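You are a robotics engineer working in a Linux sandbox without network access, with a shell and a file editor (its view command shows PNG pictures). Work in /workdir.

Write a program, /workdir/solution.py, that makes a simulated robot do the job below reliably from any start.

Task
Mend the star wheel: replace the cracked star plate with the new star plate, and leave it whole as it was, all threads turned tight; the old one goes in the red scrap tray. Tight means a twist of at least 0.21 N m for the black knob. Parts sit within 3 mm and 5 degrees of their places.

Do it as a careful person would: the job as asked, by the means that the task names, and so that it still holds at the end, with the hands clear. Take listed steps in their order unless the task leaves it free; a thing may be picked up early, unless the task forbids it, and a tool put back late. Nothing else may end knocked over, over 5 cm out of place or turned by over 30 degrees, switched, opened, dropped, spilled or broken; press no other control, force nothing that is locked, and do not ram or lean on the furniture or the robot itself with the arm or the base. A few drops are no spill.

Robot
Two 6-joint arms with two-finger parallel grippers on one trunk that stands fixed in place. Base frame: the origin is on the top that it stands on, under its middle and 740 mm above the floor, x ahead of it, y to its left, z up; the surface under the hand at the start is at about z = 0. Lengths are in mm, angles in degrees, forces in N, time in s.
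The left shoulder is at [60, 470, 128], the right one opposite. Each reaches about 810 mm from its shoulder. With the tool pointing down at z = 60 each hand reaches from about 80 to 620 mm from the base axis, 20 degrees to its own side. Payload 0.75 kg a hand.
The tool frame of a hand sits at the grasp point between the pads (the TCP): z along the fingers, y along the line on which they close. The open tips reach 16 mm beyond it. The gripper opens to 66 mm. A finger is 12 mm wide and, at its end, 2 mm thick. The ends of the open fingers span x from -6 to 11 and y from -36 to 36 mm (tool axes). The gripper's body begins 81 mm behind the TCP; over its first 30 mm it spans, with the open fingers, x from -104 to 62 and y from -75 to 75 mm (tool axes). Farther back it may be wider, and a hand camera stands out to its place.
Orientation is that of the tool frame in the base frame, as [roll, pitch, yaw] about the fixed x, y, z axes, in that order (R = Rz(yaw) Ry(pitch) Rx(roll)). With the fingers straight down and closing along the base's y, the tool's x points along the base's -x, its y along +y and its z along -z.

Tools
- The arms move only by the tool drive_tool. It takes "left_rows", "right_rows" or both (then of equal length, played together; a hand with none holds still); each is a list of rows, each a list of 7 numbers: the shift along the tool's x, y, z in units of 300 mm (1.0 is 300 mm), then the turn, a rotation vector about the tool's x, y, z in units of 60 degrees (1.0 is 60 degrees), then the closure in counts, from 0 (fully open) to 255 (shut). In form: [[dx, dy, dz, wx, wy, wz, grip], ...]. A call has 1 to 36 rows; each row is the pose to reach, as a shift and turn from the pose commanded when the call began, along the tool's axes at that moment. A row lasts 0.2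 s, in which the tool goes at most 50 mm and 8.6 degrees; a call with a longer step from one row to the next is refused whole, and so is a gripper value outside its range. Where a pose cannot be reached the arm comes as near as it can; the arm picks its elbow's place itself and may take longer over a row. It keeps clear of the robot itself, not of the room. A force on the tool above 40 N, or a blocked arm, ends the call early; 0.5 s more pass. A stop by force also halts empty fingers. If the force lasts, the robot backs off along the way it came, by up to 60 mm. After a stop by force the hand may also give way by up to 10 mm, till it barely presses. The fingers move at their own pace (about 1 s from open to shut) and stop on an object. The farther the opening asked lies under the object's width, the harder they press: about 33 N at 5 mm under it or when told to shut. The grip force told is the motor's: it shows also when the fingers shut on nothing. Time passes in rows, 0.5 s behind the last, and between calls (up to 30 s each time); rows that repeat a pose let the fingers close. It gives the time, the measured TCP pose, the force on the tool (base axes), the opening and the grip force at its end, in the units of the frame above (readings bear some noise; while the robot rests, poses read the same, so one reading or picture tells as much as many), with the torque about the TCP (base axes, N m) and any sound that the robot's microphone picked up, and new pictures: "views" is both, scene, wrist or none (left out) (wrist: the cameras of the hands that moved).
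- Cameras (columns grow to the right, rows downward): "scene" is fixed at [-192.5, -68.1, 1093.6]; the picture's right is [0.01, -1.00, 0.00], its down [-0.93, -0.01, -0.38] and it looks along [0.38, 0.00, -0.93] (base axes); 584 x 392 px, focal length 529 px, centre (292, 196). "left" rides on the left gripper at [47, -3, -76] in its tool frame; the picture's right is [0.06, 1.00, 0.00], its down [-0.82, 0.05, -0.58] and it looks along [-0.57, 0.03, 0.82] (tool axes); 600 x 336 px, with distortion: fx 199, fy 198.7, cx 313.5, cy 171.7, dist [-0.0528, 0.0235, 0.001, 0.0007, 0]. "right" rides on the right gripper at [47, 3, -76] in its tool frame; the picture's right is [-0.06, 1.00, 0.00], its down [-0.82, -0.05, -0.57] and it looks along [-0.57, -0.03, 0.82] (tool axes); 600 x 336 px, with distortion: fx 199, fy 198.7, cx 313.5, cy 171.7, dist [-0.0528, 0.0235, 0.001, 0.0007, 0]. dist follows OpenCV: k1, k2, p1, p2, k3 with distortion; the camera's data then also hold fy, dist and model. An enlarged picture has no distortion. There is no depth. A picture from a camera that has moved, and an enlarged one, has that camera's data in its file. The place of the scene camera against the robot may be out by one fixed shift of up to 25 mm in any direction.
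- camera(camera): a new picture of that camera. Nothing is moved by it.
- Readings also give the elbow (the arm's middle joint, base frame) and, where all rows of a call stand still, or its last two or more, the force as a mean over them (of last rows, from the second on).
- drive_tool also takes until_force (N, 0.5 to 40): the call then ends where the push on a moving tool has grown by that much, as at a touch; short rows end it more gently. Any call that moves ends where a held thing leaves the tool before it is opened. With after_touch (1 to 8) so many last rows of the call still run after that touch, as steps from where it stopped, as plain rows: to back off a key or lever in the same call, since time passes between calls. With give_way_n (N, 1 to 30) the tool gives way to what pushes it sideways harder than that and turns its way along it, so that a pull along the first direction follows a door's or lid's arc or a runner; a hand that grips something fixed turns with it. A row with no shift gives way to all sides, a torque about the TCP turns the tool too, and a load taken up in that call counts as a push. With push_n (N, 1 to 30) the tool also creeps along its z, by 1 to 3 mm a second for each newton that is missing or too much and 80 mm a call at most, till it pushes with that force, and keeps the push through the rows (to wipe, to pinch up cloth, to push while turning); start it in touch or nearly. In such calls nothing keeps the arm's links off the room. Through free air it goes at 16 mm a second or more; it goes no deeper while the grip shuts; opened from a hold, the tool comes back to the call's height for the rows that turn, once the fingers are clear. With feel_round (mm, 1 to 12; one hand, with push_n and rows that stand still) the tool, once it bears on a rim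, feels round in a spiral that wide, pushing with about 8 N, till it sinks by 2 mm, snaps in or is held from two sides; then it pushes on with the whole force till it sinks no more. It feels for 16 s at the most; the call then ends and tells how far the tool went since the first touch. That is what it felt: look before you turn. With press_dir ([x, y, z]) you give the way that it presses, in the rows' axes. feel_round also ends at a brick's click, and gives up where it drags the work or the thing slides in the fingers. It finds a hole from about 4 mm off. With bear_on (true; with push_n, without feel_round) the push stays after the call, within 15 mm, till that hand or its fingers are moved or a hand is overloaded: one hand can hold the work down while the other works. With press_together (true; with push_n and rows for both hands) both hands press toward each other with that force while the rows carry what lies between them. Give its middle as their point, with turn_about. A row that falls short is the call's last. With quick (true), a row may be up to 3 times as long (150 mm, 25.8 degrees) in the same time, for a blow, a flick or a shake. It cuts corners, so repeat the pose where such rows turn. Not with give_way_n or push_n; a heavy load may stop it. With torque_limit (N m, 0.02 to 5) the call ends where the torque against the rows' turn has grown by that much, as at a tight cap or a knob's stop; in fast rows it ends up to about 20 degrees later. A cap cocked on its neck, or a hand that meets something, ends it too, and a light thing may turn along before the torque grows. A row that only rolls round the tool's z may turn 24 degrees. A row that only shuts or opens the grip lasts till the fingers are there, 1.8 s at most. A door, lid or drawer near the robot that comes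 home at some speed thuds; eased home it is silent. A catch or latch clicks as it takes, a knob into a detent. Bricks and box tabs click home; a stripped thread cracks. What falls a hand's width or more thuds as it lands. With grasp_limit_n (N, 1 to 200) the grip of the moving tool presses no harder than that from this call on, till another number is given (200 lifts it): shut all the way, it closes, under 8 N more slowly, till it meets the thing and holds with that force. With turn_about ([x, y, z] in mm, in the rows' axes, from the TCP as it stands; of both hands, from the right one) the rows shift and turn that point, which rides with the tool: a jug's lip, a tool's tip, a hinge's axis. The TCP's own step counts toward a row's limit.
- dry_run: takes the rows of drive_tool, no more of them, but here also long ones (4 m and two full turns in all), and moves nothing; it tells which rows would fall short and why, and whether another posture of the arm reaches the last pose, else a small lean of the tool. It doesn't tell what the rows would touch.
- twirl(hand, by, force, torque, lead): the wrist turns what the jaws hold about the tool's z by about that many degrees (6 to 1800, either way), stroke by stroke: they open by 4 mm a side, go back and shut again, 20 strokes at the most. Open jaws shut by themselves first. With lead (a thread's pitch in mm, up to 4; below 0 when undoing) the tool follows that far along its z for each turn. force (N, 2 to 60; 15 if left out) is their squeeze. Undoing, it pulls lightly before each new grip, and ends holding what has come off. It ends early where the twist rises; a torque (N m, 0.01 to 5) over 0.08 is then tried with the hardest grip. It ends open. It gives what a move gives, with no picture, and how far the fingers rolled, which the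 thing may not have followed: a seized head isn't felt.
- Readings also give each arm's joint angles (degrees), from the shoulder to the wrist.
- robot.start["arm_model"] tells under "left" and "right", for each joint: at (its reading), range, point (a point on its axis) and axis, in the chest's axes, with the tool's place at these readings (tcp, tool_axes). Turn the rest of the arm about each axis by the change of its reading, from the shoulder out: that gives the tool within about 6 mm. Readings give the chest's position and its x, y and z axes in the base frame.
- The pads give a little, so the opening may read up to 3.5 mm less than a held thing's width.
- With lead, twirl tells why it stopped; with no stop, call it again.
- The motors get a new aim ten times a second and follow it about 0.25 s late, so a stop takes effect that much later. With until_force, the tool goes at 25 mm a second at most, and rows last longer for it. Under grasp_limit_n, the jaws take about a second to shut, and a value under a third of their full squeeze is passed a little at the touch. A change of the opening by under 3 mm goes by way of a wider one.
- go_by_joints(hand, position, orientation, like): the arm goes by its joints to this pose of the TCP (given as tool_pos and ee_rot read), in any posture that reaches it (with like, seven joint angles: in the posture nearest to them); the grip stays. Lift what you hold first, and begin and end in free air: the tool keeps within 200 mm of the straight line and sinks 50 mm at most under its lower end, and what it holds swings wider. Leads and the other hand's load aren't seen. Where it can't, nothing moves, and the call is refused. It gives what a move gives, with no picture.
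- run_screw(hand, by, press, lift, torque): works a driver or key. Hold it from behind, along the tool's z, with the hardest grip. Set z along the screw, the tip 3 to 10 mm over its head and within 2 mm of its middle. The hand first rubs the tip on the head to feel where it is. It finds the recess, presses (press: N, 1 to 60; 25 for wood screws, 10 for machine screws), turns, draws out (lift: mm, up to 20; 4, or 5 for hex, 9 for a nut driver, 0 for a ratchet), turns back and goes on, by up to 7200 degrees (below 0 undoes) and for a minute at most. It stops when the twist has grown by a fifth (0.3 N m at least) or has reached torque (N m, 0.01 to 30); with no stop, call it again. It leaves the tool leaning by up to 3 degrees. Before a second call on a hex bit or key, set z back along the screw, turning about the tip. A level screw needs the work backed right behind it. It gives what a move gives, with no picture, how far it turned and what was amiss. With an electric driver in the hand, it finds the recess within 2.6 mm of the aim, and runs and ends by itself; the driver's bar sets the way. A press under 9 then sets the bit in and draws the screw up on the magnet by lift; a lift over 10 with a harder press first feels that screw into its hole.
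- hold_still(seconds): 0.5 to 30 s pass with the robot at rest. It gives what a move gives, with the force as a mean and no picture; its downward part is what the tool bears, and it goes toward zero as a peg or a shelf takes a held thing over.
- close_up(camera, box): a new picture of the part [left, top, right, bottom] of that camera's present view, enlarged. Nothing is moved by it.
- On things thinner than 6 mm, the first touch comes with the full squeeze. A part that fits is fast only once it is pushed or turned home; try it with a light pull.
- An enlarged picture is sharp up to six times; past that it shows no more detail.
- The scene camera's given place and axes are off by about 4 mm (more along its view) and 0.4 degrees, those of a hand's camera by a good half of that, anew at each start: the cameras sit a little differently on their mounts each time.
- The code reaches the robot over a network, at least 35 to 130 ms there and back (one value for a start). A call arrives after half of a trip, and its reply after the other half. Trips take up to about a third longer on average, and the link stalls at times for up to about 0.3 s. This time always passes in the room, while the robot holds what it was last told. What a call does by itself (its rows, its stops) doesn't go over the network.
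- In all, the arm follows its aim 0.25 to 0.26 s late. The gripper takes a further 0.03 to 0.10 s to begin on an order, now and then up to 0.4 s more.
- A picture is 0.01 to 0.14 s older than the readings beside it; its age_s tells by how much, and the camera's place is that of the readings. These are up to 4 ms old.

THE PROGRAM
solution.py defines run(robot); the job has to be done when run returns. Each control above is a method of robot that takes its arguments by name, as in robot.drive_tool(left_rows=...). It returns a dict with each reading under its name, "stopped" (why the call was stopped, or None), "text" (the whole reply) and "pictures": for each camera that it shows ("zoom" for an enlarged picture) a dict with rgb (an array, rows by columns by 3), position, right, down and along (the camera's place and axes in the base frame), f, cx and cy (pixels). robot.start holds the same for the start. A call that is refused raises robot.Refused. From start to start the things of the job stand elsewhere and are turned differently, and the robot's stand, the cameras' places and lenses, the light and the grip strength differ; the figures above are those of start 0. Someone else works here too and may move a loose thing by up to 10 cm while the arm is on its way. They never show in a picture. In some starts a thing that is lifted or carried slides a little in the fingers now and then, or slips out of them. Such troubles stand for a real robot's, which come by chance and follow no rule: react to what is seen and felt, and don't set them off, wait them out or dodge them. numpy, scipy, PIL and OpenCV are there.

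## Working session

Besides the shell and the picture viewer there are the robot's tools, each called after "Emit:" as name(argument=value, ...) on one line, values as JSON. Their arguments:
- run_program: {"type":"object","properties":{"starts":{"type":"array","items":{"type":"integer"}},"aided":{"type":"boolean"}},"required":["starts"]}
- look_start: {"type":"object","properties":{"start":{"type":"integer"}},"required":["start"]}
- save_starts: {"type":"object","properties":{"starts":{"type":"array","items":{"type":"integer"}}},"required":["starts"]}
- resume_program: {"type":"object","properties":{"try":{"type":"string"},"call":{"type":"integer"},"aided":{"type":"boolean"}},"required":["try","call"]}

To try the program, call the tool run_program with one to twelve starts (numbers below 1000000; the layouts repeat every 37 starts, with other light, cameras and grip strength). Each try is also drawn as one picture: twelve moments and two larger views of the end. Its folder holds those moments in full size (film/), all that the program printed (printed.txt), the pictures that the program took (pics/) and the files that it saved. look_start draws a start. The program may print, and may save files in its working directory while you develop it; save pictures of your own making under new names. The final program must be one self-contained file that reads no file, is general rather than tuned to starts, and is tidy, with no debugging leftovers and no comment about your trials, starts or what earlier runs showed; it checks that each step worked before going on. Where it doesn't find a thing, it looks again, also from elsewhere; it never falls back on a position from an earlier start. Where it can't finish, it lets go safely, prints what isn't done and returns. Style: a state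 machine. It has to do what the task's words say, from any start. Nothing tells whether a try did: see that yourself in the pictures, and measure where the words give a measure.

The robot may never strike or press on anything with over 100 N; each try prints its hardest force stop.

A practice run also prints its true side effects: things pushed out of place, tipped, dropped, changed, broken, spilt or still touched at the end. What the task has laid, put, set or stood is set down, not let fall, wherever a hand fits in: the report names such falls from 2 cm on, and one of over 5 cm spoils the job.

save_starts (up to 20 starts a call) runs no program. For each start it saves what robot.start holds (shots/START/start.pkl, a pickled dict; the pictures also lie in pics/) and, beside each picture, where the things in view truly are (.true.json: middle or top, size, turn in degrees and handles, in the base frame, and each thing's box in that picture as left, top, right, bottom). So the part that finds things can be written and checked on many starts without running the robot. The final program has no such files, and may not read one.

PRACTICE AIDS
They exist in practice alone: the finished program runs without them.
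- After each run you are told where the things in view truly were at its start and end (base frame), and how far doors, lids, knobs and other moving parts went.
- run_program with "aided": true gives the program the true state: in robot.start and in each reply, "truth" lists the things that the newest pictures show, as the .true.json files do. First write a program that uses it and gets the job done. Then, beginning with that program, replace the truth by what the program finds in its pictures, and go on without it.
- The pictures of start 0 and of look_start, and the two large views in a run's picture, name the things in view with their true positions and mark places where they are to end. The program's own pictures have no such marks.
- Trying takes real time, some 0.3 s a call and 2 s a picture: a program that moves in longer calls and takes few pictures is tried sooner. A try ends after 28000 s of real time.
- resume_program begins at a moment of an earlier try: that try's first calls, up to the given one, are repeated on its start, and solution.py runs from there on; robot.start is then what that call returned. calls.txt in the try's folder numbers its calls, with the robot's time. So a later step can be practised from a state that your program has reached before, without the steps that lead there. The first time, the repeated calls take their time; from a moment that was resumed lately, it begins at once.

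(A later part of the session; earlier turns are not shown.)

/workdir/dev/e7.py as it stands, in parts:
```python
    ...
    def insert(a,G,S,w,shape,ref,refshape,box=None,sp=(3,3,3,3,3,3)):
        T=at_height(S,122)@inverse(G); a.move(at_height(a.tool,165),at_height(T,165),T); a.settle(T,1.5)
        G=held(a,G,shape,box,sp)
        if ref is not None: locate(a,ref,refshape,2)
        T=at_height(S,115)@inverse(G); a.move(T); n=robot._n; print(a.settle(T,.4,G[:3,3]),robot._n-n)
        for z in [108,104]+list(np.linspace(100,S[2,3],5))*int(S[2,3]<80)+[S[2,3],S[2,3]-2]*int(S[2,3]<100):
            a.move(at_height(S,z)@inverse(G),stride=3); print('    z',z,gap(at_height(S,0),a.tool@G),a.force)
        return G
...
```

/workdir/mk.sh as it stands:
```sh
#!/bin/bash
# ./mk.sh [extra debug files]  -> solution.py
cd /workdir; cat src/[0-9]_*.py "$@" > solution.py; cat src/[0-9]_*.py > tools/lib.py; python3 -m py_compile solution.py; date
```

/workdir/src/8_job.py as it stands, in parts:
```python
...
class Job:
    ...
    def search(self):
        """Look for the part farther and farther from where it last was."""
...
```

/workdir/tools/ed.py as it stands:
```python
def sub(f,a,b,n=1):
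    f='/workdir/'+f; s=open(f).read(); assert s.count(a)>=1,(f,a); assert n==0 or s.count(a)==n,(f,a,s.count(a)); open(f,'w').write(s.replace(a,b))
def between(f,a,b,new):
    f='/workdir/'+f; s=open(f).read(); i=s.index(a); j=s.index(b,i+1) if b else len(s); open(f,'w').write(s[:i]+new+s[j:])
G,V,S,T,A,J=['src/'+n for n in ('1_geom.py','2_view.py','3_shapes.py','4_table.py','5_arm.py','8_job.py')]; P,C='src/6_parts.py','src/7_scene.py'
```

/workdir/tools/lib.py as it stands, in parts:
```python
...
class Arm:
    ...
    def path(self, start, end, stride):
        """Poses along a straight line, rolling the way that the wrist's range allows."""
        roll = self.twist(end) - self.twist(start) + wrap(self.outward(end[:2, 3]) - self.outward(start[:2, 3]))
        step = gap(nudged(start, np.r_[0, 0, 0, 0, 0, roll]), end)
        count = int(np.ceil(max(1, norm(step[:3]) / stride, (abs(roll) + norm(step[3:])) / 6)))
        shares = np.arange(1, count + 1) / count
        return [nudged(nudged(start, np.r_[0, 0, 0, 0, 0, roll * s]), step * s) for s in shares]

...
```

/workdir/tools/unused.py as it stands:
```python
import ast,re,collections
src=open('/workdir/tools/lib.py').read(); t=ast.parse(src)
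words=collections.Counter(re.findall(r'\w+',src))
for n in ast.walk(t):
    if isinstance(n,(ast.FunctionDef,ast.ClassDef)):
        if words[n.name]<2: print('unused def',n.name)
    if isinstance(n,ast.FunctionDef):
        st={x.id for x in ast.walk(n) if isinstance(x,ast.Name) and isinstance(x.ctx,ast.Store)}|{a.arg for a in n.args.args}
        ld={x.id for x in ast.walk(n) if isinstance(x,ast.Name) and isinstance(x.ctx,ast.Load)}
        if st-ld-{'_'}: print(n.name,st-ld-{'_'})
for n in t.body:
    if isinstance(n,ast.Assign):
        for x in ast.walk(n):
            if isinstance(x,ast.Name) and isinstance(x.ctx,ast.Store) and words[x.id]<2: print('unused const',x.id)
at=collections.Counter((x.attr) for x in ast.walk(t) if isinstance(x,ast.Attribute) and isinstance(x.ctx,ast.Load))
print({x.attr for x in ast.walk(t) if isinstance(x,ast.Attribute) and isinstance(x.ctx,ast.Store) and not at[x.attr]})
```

```bash
cd /workdir && cat > /tmp/e.py <<'EOF'
import sys; sys.path.insert(0,'/workdir/tools')
from ed import *
between(V,'    def on_level','    def shows','')
EOF
python3 /tmp/e.py; ./mk.sh dev/dbg2.py
```

```text
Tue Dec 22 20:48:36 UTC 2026
```

Emit:
run_program(starts=[37,40,45,47,49,50,51,53,54,55,57,80], aided=true)

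```text
start 37: the program ran to its end; ended at 1298 s after 965 calls; force stops 0; side effects: none; picture: runs/029_start37/film.png
truly, at the start (base frame, mm): new star plate middle [247.0, 314.0, 29.0], turned -41.0 degrees; blue star plate middle [175.0, 50.0, 97.0], turned -90.0 degrees; spacer middle [211.0, 50.0, 76.0], turned -90.0 degrees; spacer middle [157.0, 19.0, 76.0], turned -90.0 degrees; black knob middle [211.0, 50.0, 113.0], turned -90.0 degrees; black knob middle [157.0, 81.0, 113.0], turned -90.0 degrees; black knob middle [157.0, 19.0, 113.0], turned -90.0 degrees; cracked star plate middle [175.0, 50.0, 55.0], turned -90.0 degrees; red scrap tray top [205.0, -240.0, 4.0], turned 180.0 degrees; star wheel leaflet middle [495.0, 7.0, 133.0], turned -91.0 degrees; plate stand middle [247.0, 314.0, 12.0], turned -61.0 degrees; red scrap tray middle [205.0, -240.0, 14.0], turned -90.0 degrees
truly, at the end (base frame, mm): new star plate middle [176.0, 49.0, 55.0], turned -90.0 degrees; blue star plate middle [175.0, 51.0, 97.0], turned -90.0 degrees; spacer middle [211.0, 50.0, 76.0], turned -81.0 degrees; spacer middle [157.0, 18.0, 76.0], turned -90.0 degrees; black knob middle [211.0, 50.0, 113.0], turned -175.0 degrees; black knob middle [157.0, 81.0, 113.0], turned -1.0 degrees; black knob middle [157.0, 19.0, 113.0], turned 0.0 degrees; cracked star plate middle [206.0, -240.0, 9.0], turned -91.0 degrees; red scrap tray top [205.0, -240.0, 4.0], turned 180.0 degrees; plate stand middle [247.0, 314.0, 12.0], turned -61.0 degrees; paper towel roll middle [535.0, 580.0, 115.0], turned -90.0 degrees; red scrap tray middle [205.0, -240.0, 14.0], turned -90.0 degrees; masking tape middle [535.0, -450.0, 13.0], turned -90.0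 degrees

start 40: the program ran to its end; ended at 1321 s after 984 calls; force stops 0; side effects: none; picture: runs/029_start40/film.png
truly, at the start (base frame, mm): new star plate middle [236.0, 200.0, 29.0], turned -107.0 degrees; blue star plate middle [175.0, 50.0, 97.0], turned -90.0 degrees; black knob middle [211.0, 50.0, 113.0], turned -90.0 degrees; black knob middle [157.0, 81.0, 113.0], turned -90.0 degrees; black knob middle [157.0, 19.0, 113.0], turned -90.0 degrees; cracked star plate middle [175.0, 50.0, 55.0], turned -90.0 degrees; red scrap tray top [205.0, -240.0, 4.0], turned -180.0 degrees; star wheel leaflet middle [498.0, 138.0, 133.0], turned -93.0 degrees; plate stand middle [236.0, 200.0, 12.0], turned -127.0 degrees; red scrap tray middle [205.0, -240.0, 14.0], turned -90.0 degrees
truly, at the end (base frame, mm): new star plate middle [176.0, 51.0, 55.0], turned -90.0 degrees; blue star plate middle [175.0, 50.0, 97.0], turned -90.0 degrees; black knob middle [211.0, 50.0, 113.0], turned -3.0 degrees; black knob middle [157.0, 81.0, 113.0], turned -28.0 degrees; black knob middle [157.0, 19.0, 113.0], turned -11.0 degrees; cracked star plate middle [209.0, -238.0, 9.0], turned -150.0 degrees; red scrap tray top [205.0, -240.0, 4.0], turned 180.0 degrees; paper towel roll middle [535.0, 580.0, 115.0], turned -90.0 degrees; red scrap tray middle [205.0, -240.0, 14.0], turned -90.0 degrees; masking tape middle [535.0, -450.0, 13.0], turned -90.0 degrees; plate stand middle [236.0, 200.0, 12.0], turned -127.0 degrees; star wheel leaflet middle [498.0, 138.0, 133.0], turned -93.0 degrees

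start 45: the program ran to its end; ended at 1250 s after 910 calls; force stops 0; side effects: none; picture: runs/029_start45/film.png
truly, at the start (base frame, mm): new star plate middle [225.0, 303.0, 29.0], turned -49.0 degrees; blue star plate middle [175.0, 50.0, 97.0], turned -90.0 degrees; black knob middle [211.0, 50.0, 113.0], turned -90.0 degrees; black knob middle [157.0, 81.0, 113.0], turned -90.0 degrees; black knob middle [157.0, 19.0, 113.0], turned -90.0 degrees; cracked star plate middle [175.0, 50.0, 55.0], turned -90.0 degrees; red scrap tray top [205.0, -240.0, 4.0], turned 180.0 degrees; star wheel leaflet middle [469.0, 102.0, 133.0], turned -87.0 degrees; plate stand middle [225.0, 303.0, 12.0], turned -69.0 degrees; red scrap tray middle [205.0, -240.0, 14.0], turned -90.0 degrees
truly, at the end (base frame, mm): new star plate middle [176.0, 49.0, 55.0], turned -90.0 degrees; blue star plate middle [175.0, 49.0, 97.0], turned -90.0 degrees; black knob middle [211.0, 50.0, 113.0], turned -7.0 degrees; black knob middle [157.0, 81.0, 113.0], turned -9.0 degrees; black knob middle [157.0, 19.0, 113.0], turned -9.0 degrees; cracked star plate middle [209.0, -240.0, 9.0], turned -90.0 degrees; red scrap tray top [205.0, -240.0, 4.0], turned 180.0 degrees; plate stand middle [225.0, 303.0, 12.0], turned -69.0 degrees; red scrap tray middle [205.0, -240.0, 14.0], turned -90.0 degrees; masking tape middle [535.0, -450.0, 13.0], turned -90.0 degrees; star wheel leaflet middle [469.0, 102.0, 133.0], turned -87.0 degrees

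start 47: the program ran to its end; ended at 1289 s after 916 calls; force stops 0; side effects: none; picture: runs/029_start47/film.png
truly, at the start (base frame, mm): new star plate middle [29.0, 248.0, 29.0], turned -52.0 degrees; blue star plate middle [125.0, 100.0, 97.0], turned -90.0 degrees; black knob middle [161.0, 100.0, 113.0], turned -90.0 degrees; black knob middle [107.0, 131.0, 113.0], turned -90.0 degrees; black knob middle [107.0, 69.0, 113.0], turned -90.0 degrees; cracked star plate middle [125.0, 100.0, 55.0], turned -90.0 degrees; red scrap tray top [155.0, -190.0, 4.0], turned -180.0 degrees; masking tape middle [485.0, -400.0, 13.0], turned -90.0 degrees; plate stand middle [29.0, 248.0, 12.0], turned -72.0 degrees; parts bin middle [445.0, -770.0, 63.0], turned -90.0 degrees; red scrap tray middle [155.0, -190.0, 14.0], turned -90.0 degrees
truly, at the end (base frame, mm): new star plate middle [126.0, 99.0, 55.0], turned 30.0 degrees; blue star plate middle [126.0, 101.0, 97.0], turned -90.0 degrees; black knob middle [161.0, 100.0, 113.0], turned -37.0 degrees; black knob middle [107.0, 131.0, 113.0], turned -1.0 degrees; black knob middle [107.0, 69.0, 113.0], turned -11.0 degrees; cracked star plate middle [155.0, -186.0, 9.0], turned -135.0 degrees; red scrap tray top [155.0, -190.0, 4.0], turned -180.0 degrees; paper towel roll middle [485.0, 630.0, 115.0], turned -90.0 degrees; masking tape middle [485.0, -400.0, 13.0], turned -90.0 degrees; red scrap tray middle [155.0, -190.0, 14.0], turned -90.0 degrees; parts bin middle [445.0, -770.0, 63.0], turned -90.0 degrees; plate stand middle [29.0, 248.0, 12.0], turned -72.0 degrees

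start 49: the program ran to its end; ended at 1320 s after 948 calls; force stops 0; side effects: none; picture: runs/029_start49/film.png
truly, at the start (base frame, mm): new star plate middle [231.0, 347.0, 29.0], turned -42.0 degrees; blue star plate middle [175.0, 50.0, 97.0], turned -90.0 degrees; black knob middle [211.0, 50.0, 113.0], turned -90.0 degrees; black knob middle [157.0, 81.0, 113.0], turned -90.0 degrees; black knob middle [157.0, 19.0, 113.0], turned -90.0 degrees; cracked star plate middle [175.0, 50.0, 55.0], turned -90.0 degrees; red scrap tray top [205.0, -240.0, 4.0], turned -180.0 degrees; star wheel leaflet middle [485.0, 162.0, 133.0], turned -84.0 degrees; plate stand middle [231.0, 347.0, 12.0], turned -62.0 degrees; masking tape middle [535.0, -450.0, 13.0], turned -90.0 degrees; red scrap tray middle [205.0, -240.0, 14.0], turned -90.0 degrees
truly, at the end (base frame, mm): new star plate middle [176.0, 49.0, 55.0], turned 150.0 degrees; blue star plate middle [176.0, 50.0, 97.0], turned -90.0 degrees; black knob middle [211.0, 50.0, 113.0], turned -2.0 degrees; black knob middle [157.0, 81.0, 113.0], turned -6.0 degrees; black knob middle [157.0, 19.0, 113.0], turned -11.0 degrees; cracked star plate middle [209.0, -239.0, 9.0], turned -90.0 degrees; red scrap tray top [205.0, -240.0, 4.0], turned -180.0 degrees; plate stand middle [231.0, 347.0, 12.0], turned -62.0 degrees; paper towel roll middle [535.0, 580.0, 115.0], turned -90.0 degrees; red scrap tray middle [205.0, -240.0, 14.0], turned -90.0 degrees; masking tape middle [535.0, -450.0, 13.0], turned -90.0 degrees; star wheel leaflet middle [485.0, 162.0, 133.0], turned -84.0 degrees

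start 50: the program ran to its end; ended at 1236 s after 906 calls; force stops 0; side effects: none; picture: runs/029_start50/film.png
truly, at the start (base frame, mm): new star plate middle [253.0, 343.0, 29.0], turned -37.0 degrees; blue star plate middle [175.0, 50.0, 97.0], turned -90.0 degrees; black knob middle [211.0, 50.0, 113.0], turned -90.0 degrees; black knob middle [157.0, 81.0, 113.0], turned -90.0 degrees; black knob middle [157.0, 19.0, 113.0], turned -90.0 degrees; cracked star plate middle [175.0, 50.0, 55.0], turned -90.0 degrees; red scrap tray top [205.0, -240.0, 4.0], turned -180.0 degrees; plate stand middle [253.0, 343.0, 12.0], turned -57.0 degrees; star wheel leaflet middle [504.0, 13.0, 133.0], turned -87.0 degrees; masking tape middle [535.0, -450.0, 13.0], turned -90.0 degrees; red scrap tray middle [205.0, -240.0, 14.0], turned -90.0 degrees
truly, at the end (base frame, mm): new star plate middle [175.0, 49.0, 55.0], turned -90.0 degrees; blue star plate middle [174.0, 50.0, 97.0], turned -90.0 degrees; black knob middle [211.0, 50.0, 113.0], turned -17.0 degrees; black knob middle [157.0, 81.0, 113.0], turned -9.0 degrees; black knob middle [157.0, 19.0, 113.0], turned -11.0 degrees; cracked star plate middle [210.0, -239.0, 9.0], turned -90.0 degrees; red scrap tray top [205.0, -240.0, 4.0], turned 180.0 degrees; plate stand middle [253.0, 343.0, 12.0], turned -57.0 degrees; paper towel roll middle [535.0, 580.0, 115.0], turned -90.0 degrees; red scrap tray middle [205.0, -240.0, 14.0], turned -90.0 degrees; masking tape middle [535.0, -450.0, 13.0], turned -90.0 degrees

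start 51: the program ran to its end; ended at 1248 s after 891 calls; force stops 0; side effects: none; picture: runs/029_start51/film.png
truly, at the start (base frame, mm): new star plate middle [253.0, 204.0, 29.0], turned -40.0 degrees; blue star plate middle [175.0, 50.0, 97.0], turned -90.0 degrees; black knob middle [211.0, 50.0, 113.0], turned -90.0 degrees; black knob middle [157.0, 81.0, 113.0], turned -90.0 degrees; black knob middle [157.0, 19.0, 113.0], turned -90.0 degrees; cracked star plate middle [175.0, 50.0, 55.0], turned -90.0 degrees; red scrap tray top [205.0, -240.0, 4.0], turned 180.0 degrees; plate stand middle [253.0, 204.0, 12.0], turned -60.0 degrees; star wheel leaflet middle [516.0, 73.0, 133.0], turned -89.0 degrees; red scrap tray middle [205.0, -240.0, 14.0], turned -90.0 degrees
truly, at the end (base frame, mm): new star plate middle [176.0, 50.0, 55.0], turned -90.0 degrees; blue star plate middle [176.0, 50.0, 97.0], turned -90.0 degrees; black knob middle [211.0, 50.0, 113.0], turned -29.0 degrees; black knob middle [157.0, 81.0, 113.0], turned -8.0 degrees; black knob middle [157.0, 19.0, 113.0], turned -6.0 degrees; cracked star plate middle [207.0, -238.0, 9.0], turned -90.0 degrees; red scrap tray top [205.0, -240.0, 4.0], turned 180.0 degrees; red scrap tray middle [205.0, -240.0, 14.0], turned -90.0 degrees; masking tape middle [535.0, -450.0, 13.0], turned -90.0 degrees; plate stand middle [253.0, 204.0, 12.0], turned -60.0 degrees

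start 53: the program ran to its end; ended at 1349 s after 969 calls; force stops 0; side effects: none; picture: runs/029_start53/film.png
truly, at the start (base frame, mm): new star plate middle [199.0, 287.0, 29.0], turned -46.0 degrees; blue star plate middle [175.0, 50.0, 97.0], turned -90.0 degrees; black knob middle [211.0, 50.0, 113.0], turned -90.0 degrees; black knob middle [157.0, 81.0, 113.0], turned -90.0 degrees; black knob middle [157.0, 19.0, 113.0], turned -90.0 degrees; cracked star plate middle [175.0, 50.0, 55.0], turned -90.0 degrees; red scrap tray top [205.0, -240.0, 4.0], turned 180.0 degrees; star wheel leaflet middle [489.0, 92.0, 133.0], turned -85.0 degrees; plate stand middle [199.0, 287.0, 12.0], turned -66.0 degrees; red scrap tray middle [205.0, -240.0, 14.0], turned -90.0 degrees
truly, at the end (base frame, mm): new star plate middle [176.0, 49.0, 55.0], turned 30.0 degrees; blue star plate middle [175.0, 49.0, 97.0], turned -90.0 degrees; black knob middle [211.0, 50.0, 113.0], turned -28.0 degrees; black knob middle [157.0, 81.0, 113.0], turned -8.0 degrees; black knob middle [157.0, 19.0, 113.0], turned -8.0 degrees; cracked star plate middle [206.0, -237.0, 9.0], turned -91.0 degrees; red scrap tray top [205.0, -240.0, 4.0], turned 180.0 degrees; paper towel roll middle [535.0, 580.0, 115.0], turned -90.0 degrees; plate stand middle [199.0, 287.0, 12.0], turned -66.0 degrees; red scrap tray middle [205.0, -240.0, 14.0], turned -90.0 degrees; masking tape middle [535.0, -450.0, 13.0], turned -90.0 degrees

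start 54: the program ran to its end; ended at 1315 s after 938 calls; force stops 0; side effects: none; picture: runs/029_start54/film.png
truly, at the start (base frame, mm): new star plate middle [181.0, 219.0, 29.0], turned -106.0 degrees; blue star plate middle [175.0, 50.0, 97.0], turned -90.0 degrees; black knob middle [211.0, 50.0, 113.0], turned -90.0 degrees; black knob middle [157.0, 81.0, 113.0], turned -90.0 degrees; black knob middle [157.0, 19.0, 113.0], turned -90.0 degrees; cracked star plate middle [175.0, 50.0, 55.0], turned -90.0 degrees; red scrap tray top [205.0, -240.0, 4.0], turned -180.0 degrees; star wheel leaflet middle [438.0, 113.0, 133.0], turned -81.0 degrees; plate stand middle [181.0, 219.0, 12.0], turned -126.0 degrees; red scrap tray middle [205.0, -240.0, 14.0], turned -90.0 degrees
truly, at the end (base frame, mm): new star plate middle [176.0, 50.0, 55.0], turned -90.0 degrees; blue star plate middle [176.0, 50.0, 97.0], turned -90.0 degrees; black knob middle [211.0, 50.0, 113.0], turned 6.0 degrees; black knob middle [157.0, 81.0, 113.0], turned 0.0 degrees; black knob middle [157.0, 19.0, 113.0], turned -11.0 degrees; cracked star plate middle [204.0, -238.0, 9.0], turned -149.0 degrees; red scrap tray top [205.0, -240.0, 4.0], turned 180.0 degrees; red scrap tray middle [205.0, -240.0, 14.0], turned -90.0 degrees; masking tape middle [535.0, -450.0, 13.0], turned -90.0 degrees; plate stand middle [181.0, 219.0, 12.0], turned -126.0 degrees; star wheel leaflet middle [438.0, 113.0, 133.0], turned -81.0 degrees

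start 55: the program ran to its end; ended at 1334 s after 963 calls; force stops 0; side effects: none; picture: runs/029_start55/film.png
truly, at the start (base frame, mm): new star plate middle [247.0, 325.0, 29.0], turned -44.0 degrees; blue star plate middle [175.0, 50.0, 97.0], turned -90.0 degrees; spacer middle [211.0, 50.0, 76.0], turned -90.0 degrees; spacer middle [157.0, 19.0, 76.0], turned -90.0 degrees; black knob middle [211.0, 50.0, 113.0], turned -90.0 degrees; black knob middle [157.0, 81.0, 113.0], turned -90.0 degrees; black knob middle [157.0, 19.0, 113.0], turned -90.0 degrees; cracked star plate middle [175.0, 50.0, 55.0], turned -90.0 degrees; plate stand middle [247.0, 325.0, 12.0], turned -64.0 degrees; star wheel leaflet middle [503.0, 38.0, 133.0], turned -86.0 degrees; masking tape middle [535.0, -450.0, 13.0], turned -90.0 degrees; red scrap tray middle [205.0, -240.0, 14.0], turned -90.0 degrees
truly, at the end (base frame, mm): new star plate middle [175.0, 49.0, 55.0], turned -90.0 degrees; blue star plate middle [175.0, 49.0, 97.0], turned 30.0 degrees; spacer middle [211.0, 50.0, 76.0], turned -82.0 degrees; spacer middle [156.0, 19.0, 76.0], turned -101.0 degrees; black knob middle [211.0, 50.0, 113.0], turned -31.0 degrees; black knob middle [157.0, 81.0, 113.0], turned -8.0 degrees; black knob middle [157.0, 19.0, 113.0], turned -11.0 degrees; cracked star plate middle [209.0, -240.0, 9.0], turned -90.0 degrees; red scrap tray top [205.0, -240.0, 4.0], turned -180.0 degrees; plate stand middle [247.0, 324.0, 12.0], turned -64.0 degrees; paper towel roll middle [535.0, 580.0, 115.0], turned -90.0 degrees; red scrap tray middle [205.0, -240.0, 14.0], turned -90.0 degrees; masking tape middle [535.0, -450.0, 13.0], turned -90.0 degrees

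start 57: the program ran to its end; ended at 1377 s after 959 calls; force stops 0; side effects: none; picture: runs/029_start57/film.png
truly, at the start (base frame, mm): new star plate middle [220.0, 221.0, 29.0], turned -104.0 degrees; blue star plate middle [125.0, 100.0, 97.0], turned -90.0 degrees; black knob middle [161.0, 100.0, 113.0], turned -90.0 degrees; black knob middle [107.0, 131.0, 113.0], turned -90.0 degrees; black knob middle [107.0, 69.0, 113.0], turned -90.0 degrees; cracked star plate middle [125.0, 100.0, 55.0], turned -90.0 degrees; red scrap tray top [155.0, -190.0, 4.0], turned -180.0 degrees; plate stand middle [220.0, 221.0, 12.0], turned -124.0 degrees; masking tape middle [485.0, -400.0, 13.0], turned -90.0 degrees; star wheel leaflet middle [446.0, 39.0, 133.0], turned -85.0 degrees; parts bin middle [445.0, -770.0, 63.0], turned -90.0 degrees; paper towel roll middle [485.0, 630.0, 115.0], turned -90.0 degrees; red scrap tray middle [155.0, -190.0, 14.0], turned -90.0 degrees
truly, at the end (base frame, mm): new star plate middle [126.0, 100.0, 55.0], turned -90.0 degrees; blue star plate middle [126.0, 100.0, 97.0], turned -90.0 degrees; black knob middle [161.0, 100.0, 113.0], turned 1.0 degrees; black knob middle [107.0, 131.0, 113.0], turned -11.0 degrees; black knob middle [107.0, 69.0, 113.0], turned -5.0 degrees; cracked star plate middle [154.0, -190.0, 9.0], turned -135.0 degrees; red scrap tray top [155.0, -190.0, 4.0], turned 180.0 degrees; paper towel roll middle [485.0, 630.0, 115.0], turned -90.0 degrees; masking tape middle [485.0, -400.0, 13.0], turned -90.0 degrees; plate stand middle [220.0, 221.0, 12.0], turned -124.0 degrees; red scrap tray middle [155.0, -190.0, 14.0], turned -90.0 degrees; parts bin middle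 [445.0, -770.0, 63.0], turned -90.0 degrees

start 80: the program ran to its end; ended at 1337 s after 925 calls; force stops 0; side effects: none; picture: runs/029_start80/film.png
truly, at the start (base frame, mm): new star plate middle [254.0, 282.0, 29.0], turned -94.0 degrees; blue star plate middle [175.0, 50.0, 97.0], turned -90.0 degrees; black knob middle [211.0, 50.0, 113.0], turned -90.0 degrees; black knob middle [157.0, 81.0, 113.0], turned -90.0 degrees; black knob middle [157.0, 19.0, 113.0], turned -90.0 degrees; cracked star plate middle [175.0, 50.0, 55.0], turned -90.0 degrees; red scrap tray top [205.0, -240.0, 4.0], turned 180.0 degrees; star wheel leaflet middle [446.0, -50.0, 133.0], turned -94.0 degrees; plate stand middle [254.0, 282.0, 12.0], turned -114.0 degrees; red scrap tray middle [205.0, -240.0, 14.0], turned -90.0 degrees
truly, at the end (base frame, mm): new star plate middle [176.0, 50.0, 55.0], turned -90.0 degrees; blue star plate middle [175.0, 51.0, 97.0], turned -90.0 degrees; black knob middle [211.0, 50.0, 113.0], turned -48.0 degrees; black knob middle [157.0, 81.0, 113.0], turned 1.0 degrees; black knob middle [157.0, 19.0, 113.0], turned -10.0 degrees; cracked star plate middle [207.0, -241.0, 9.0], turned -90.0 degrees; red scrap tray top [205.0, -240.0, 4.0], turned 180.0 degrees; plate stand middle [254.0, 282.0, 12.0], turned -114.0 degrees; paper towel roll middle [535.0, 580.0, 115.0], turned -90.0 degrees; red scrap tray middle [205.0, -240.0, 14.0], turned -90.0 degrees; masking tape middle [535.0, -450.0, 13.0], turned -90.0 degrees
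```

```bash
cd /workdir; cp -r src src_029; for d in runs/029_*; do echo "== $d $(grep -c 'STATE search' $d/out.txt)"; grep -e SETBACK $d/out.txt | cut -c1-150; done; echo; grep -e 'STATE' -e 'w 3[78]' runs/029_start55/out.txt | grep -A1 'STATE.*blue' | grep -v '^--' | cut -c1-110 | head -40
```

```text
== runs/029_start37 1
== runs/029_start40 1
SETBACK 318 stopped in row 8 (left hand): the held thing left the tool; the commanded p ['lay', 'set_down', 'travel']
== runs/029_start45 0
== runs/029_start47 0
== runs/029_start49 0
== runs/029_start50 0
== runs/029_start51 0
== runs/029_start53 0
== runs/029_start54 0
== runs/029_start55 1
SETBACK 608 stopped in row 10 (left hand): the held thing left the tool; the commanded  ['mount', 'travel', 'move']
== runs/029_start57 0
== runs/029_start80 0

STATE begin_task 293 blue plate to the table  
STATE check_spot 293 blue plate to the table  
STATE take 295 blue plate to the table  
STATE pick 296 blue plate to the table  (array([177.98,  51.37,  97.  ]), 0, 'hold', 0)
      . 307 458.1 l [146.87 104.15 109.7 ] tw 17 ln 0.1 w 37.9 F [0.4, -2.3, 4.5] -0.01
STATE lift 307 blue plate to the table  
      . 308 460.4 l [147.2  105.35 137.65] tw 16 ln 0.2 w 37.9 F [1.1, -0.4, -5.2] 0.05
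STATE lay 309 blue plate to the table [272. 508.   0.] 
      . 310 467.8 l [252.5  444.57  59.88] tw 83 ln 1.8 w 38.2 F [1.0, 0.5, 1.2] 0.05
STATE end_task 322 blue plate to the table  
STATE begin_task 322 spacer to the table  
STATE begin_task 592 blue plate to the wheel  
STATE take 592 blue plate to the wheel  
STATE pick 593 blue plate to the wheel  (array([270.64, 510.99,   5.11]), 0, 'hold', 0)
      . 605 859.7 l [254.38 452.27  18.75] tw 81 ln 0.4 w 37.8 F [2.6, -0.9, 0.5] 0.04
STATE lift 605 blue plate to the wheel  
      . 606 861.6 l [254.26 452.39  43.84] tw 81 ln 0.5 w 37.7 F [0.5, -0.5, -4.7] 0.05
STATE mount 607 blue plate to the wheel  
STATE recover 608 blue plate to the wheel  
STATE search 612 blue plate to the wheel  
STATE begin_task 617 blue plate to the wheel  
STATE take 617 blue plate to the wheel  
STATE pick 618 blue plate to the wheel  (array([250.36, 451.95,  17.42]), 9, 'hold', 0)
      . 632 893.7 l [266.2  512.36  22.71] tw -116 ln 8.9 w 37.6 F [0.5, -0.7, -0.5] -0.02
STATE lift 632 blue plate to the wheel  
      . 633 895.9 l [266.35 516.23  59.61] tw -117 ln 8.9 w 37.3 F [0.5, 0.3, -5.1] 0.01
STATE mount 634 blue plate to the wheel  
      . 635 900.7 l [208.68 106.95 137.68] tw -53 ln 1.8 w 37.3 F [0.5, 0.8, 1.1] 0.0
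STATE check_seat 666 blue plate to the wheel  
STATE end_task 668 blue plate to the wheel  
STATE begin_task 668 knob to the wheel  
```

```bash
cd /workdir && cat > tools/tight.py <<'EOF'
import sys,re,glob
import numpy as np
for f in sorted(glob.glob(f'/workdir/runs/{sys.argv[1]}*/out.txt')):
    txt=open(f).read(); out=[]
    for seg in re.findall(r'STATE mount \d+ knob.*?STATE end_task',txt,re.S):
        seg=seg[seg.rindex('STATE mount'):]
        R=[(float(m[1]),float(m[2]),float(m[3])) for m in re.finditer(r' \. \d+ .* tw (-?\d+) ln \S+ w (\S+) F \[.*?\] (\S+)',seg)]
        tot=sum(a[0]-b[0] for a,b in zip(R,R[1:]) if a[1]<33 and b[1]<33 and a[0]>b[0])
        held=[r for r in R if r[1]<33]
        z=re.findall(r'ring_shape .* -> \[(.*?)\]',seg)[-1].split()[2]
        out.append(f"{tot:.0f}deg z{z} T{[r[2] for r in held[-4:-1]]}")
    print(f.split('/')[-2][9:],' | '.join(out))
EOF
python3 tools/tight.py 029; python3 tools/tight.py 028_start1[46]
```

```text
37 2292deg z101.31 T[0.33, 0.4, 0.46] | 2168deg z100.54 T[0.05, 0.42, 0.48] | 2131deg z100.38 T[0.39, 0.4, 0.46]
40 2132deg z100.96 T[0.36, 0.41, 0.46] | 2126deg z101.25 T[0.34, 0.43, 0.46] | 2142deg z101.06 T[0.4, 0.4, 0.47]
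45 2137deg z101.58 T[0.35, 0.43, 0.47] | 2140deg z101.46 T[0.39, 0.4, 0.51] | 2135deg z101.63 T[0.38, 0.42, 0.47]
47 2134deg z101.46 T[0.38, 0.43, 0.49] | 2132deg z101.64 T[0.32, 0.41, 0.46] | 2135deg z101.62 T[0.38, 0.44, 0.49]
49 2133deg z101.16 T[0.4, 0.43, 0.52] | 2454deg z100.59 T[0.35, 0.42, 0.49] | 2139deg z101.31 T[0.34, 0.43, 0.47]
50 2145deg z100.68 T[0.41, 0.43, 0.45] | 2137deg z100.64 T[0.41, 0.41, 0.52] | 2135deg z100.41 T[0.39, 0.43, 0.47]
51 2132deg z101.32 T[0.38, 0.39, 0.46] | 2134deg z101.4 T[0.38, 0.45, 0.45] | 2132deg z101.41 T[0.33, 0.43, 0.44]
53 2134deg z101.83 T[0.36, 0.45, 0.45] | 2140deg z101.57 T[0.37, 0.45, 0.48] | 2141deg z101.78 T[0.39, 0.41, 0.46]
54 2138deg z101.14 T[0.38, 0.45, 0.43] | 2130deg z101.2 T[0.33, 0.44, 0.43] | 2131deg z101.11 T[0.37, 0.41, 0.45]
55 2165deg z101.46 T[0.42, 0.38, 0.55] | 2134deg z101.17 T[0.4, 0.43, 0.53] | 2137deg z100.83 T[0.36, 0.42, 0.51]
57 2139deg z101.27 T[0.37, 0.43, 0.53] | 2135deg z101.67 T[0.4, 0.4, 0.49] | 2132deg z101.28 T[0.35, 0.39, 0.51]
80 2140deg z101. T[0.41, 0.4, 0.47] | 2132deg z101.16 T[0.35, 0.44, 0.49] | 2139deg z101.18 T[0.37, 0.41, 0.53]
14 2245deg z101.81 T[0.39, 0.44, 0.52] | 2139deg z100.7 T[0.37, 0.42, 0.46] | 2137deg z101.29 T[0.39, 0.43, 0.49]
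16 2139deg z101.26 T[0.38, 0.44, 0.49] | 2136deg z101.55 T[0.35, 0.43, 0.48] | 2468deg z101.97 T[0.29, 0.42, 0.51]
```

```bash
cd /workdir && cat > /tmp/t.py <<'EOF'
import sys,re
for d,k in (('029_start37',0),('029_start37',1),('029_start49',1),('028_start14',0),('028_start16',2),('029_start45',0)):
    txt=open(f'/workdir/runs/{d}/out.txt').read()
    seg=re.findall(r'STATE mount \d+ knob.*?STATE end_task',txt,re.S)[k]; seg=seg[seg.rindex('STATE mount'):]
    out=[];last=None
    for l in seg.split('\n'):
        m=re.search(r' \. \d+ .* tw (-?\d+) ln \S+ w (\S+) F \[.*?\] (\S+)',l)
        if m:
            r=tuple(map(float,m.groups()))
            if last and last[1]<33 and r[1]<33 and last[0]-r[0]>0.5: out.append(f'{last[0]-r[0]:.0f}(w{r[1]:.0f},{r[2]})')
            last=r
        elif 'ring_shape' in l: out.append('z'+l.split('->')[1].strip(' []').split()[2].strip(']'))
    print(d,k,' '.join(out),'\n')
EOF
python3 /tmp/t.py
```

```text
029_start37 0 315(w27,0.08) 1(w27,-0.02) z107.72 316(w28,0.02) z106.65 316(w28,0.03) z105.6 315(w28,0.04) z104.47 315(w27,0.03) z103.43 315(w28,0.07) 1(w28,0.05) z102.31 315(w28,0.06) z100.83 54(w28,-0.16) 3(w28,0.26) 3(w28,0.25) 2(w28,0.26) 4(w28,0.23) 3(w28,0.2) 3(w28,0.17) 2(w27,0.3) 3(w27,0.33) 3(w27,0.4) 2(w27,0.46) 1(w27,0.4) z101.31 

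029_start37 1 315(w27,0.01) z107.28 315(w28,0.05) 1(w28,0.03) z105.93 315(w28,0.03) z105.01 315(w28,0.08) z103.97 315(w27,0.02) z102.84 316(w28,0.01) z101.74 228(w28,-0.23) 2(w28,0.28) 3(w28,0.32) 3(w28,0.37) 3(w28,0.41) 3(w28,0.38) 3(w28,0.34) 3(w28,0.3) 5(w28,0.16) 2(w27,0.22) 2(w27,0.32) 3(w27,0.37) 2(w27,0.46) z101.73 10(w27,-0.39) 1(w27,0.42) 2(w27,0.48) 1(w27,0.41) z100.54 

029_start49 1 315(w28,0.02) 315(w27,0.03) z107.97 315(w28,0.03) z106.8 316(w28,0.07) z105.83 316(w28,0.04) z104.62 315(w28,0.02) z103.43 316(w27,0.04) z102.4 232(w28,-0.23) 3(w28,0.28) 2(w28,0.25) 3(w28,0.35) 2(w28,0.42) 3(w28,0.49) 1(w28,0.45) z100.59 

028_start14 0 315(w27,0.02) z108.02 315(w28,0.06) z106.98 316(w29,0.02) z106.12 315(w28,0.05) 1(w28,0.01) z105.03 315(w27,0.05) 1(w27,0.0) z103.86 315(w28,0.04) z102.84 314(w28,0.12) 1(w28,-0.07) z101.92 17(w27,-0.23) 3(w27,0.27) 3(w27,0.32) 2(w27,0.35) 3(w27,0.35) 3(w27,0.39) 3(w27,0.44) 2(w27,0.52) 1(w27,0.49) z101.81 

028_start16 2 315(w27,0.05) 315(w27,0.03) z107.88 315(w28,0.01) z106.97 315(w28,0.07) z105.8 316(w27,0.03) z104.7 316(w27,0.02) z103.42 315(w28,0.02) z102.42 229(w28,-0.19) 3(w28,0.26) 2(w28,0.33) 3(w28,0.39) 3(w28,0.41) 4(w28,0.39) 3(w28,0.32) 3(w28,0.24) 4(w28,0.18) 2(w27,0.29) 2(w27,0.42) 3(w27,0.51) z101.97 

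029_start45 0 315(w28,0.03) z108.12 316(w27,-0.01) z107.13 315(w27,0.05) z106.02 315(w28,0.02) z104.94 315(w28,0.04) z103.72 316(w27,0.02) z102.74 231(w28,-0.18) 2(w27,0.28) 3(w27,0.33) 3(w27,0.35) 2(w28,0.43) 3(w28,0.47) 1(w28,0.41) z101.58 
```

```bash
cd /workdir && grep -h '!!' runs/02[89]_*/out.txt | grep -o -i -e 'sound[^]]*' -e 'heard[^]]*' -e 'crack[^]]*' | sort | uniq -c | sort -rn | head -5; ./mk.sh dev/dbg2.py dev/drop.py
```

```text
      1 heard: thud', 'stopped in row 30 (left hand): the held thing left the tool; the commanded pose is now the measured one'
      1 heard: thud', 'stopped in row 29 (left hand): the held thing left the tool; the commanded pose is now the measured one'
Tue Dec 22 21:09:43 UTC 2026
```

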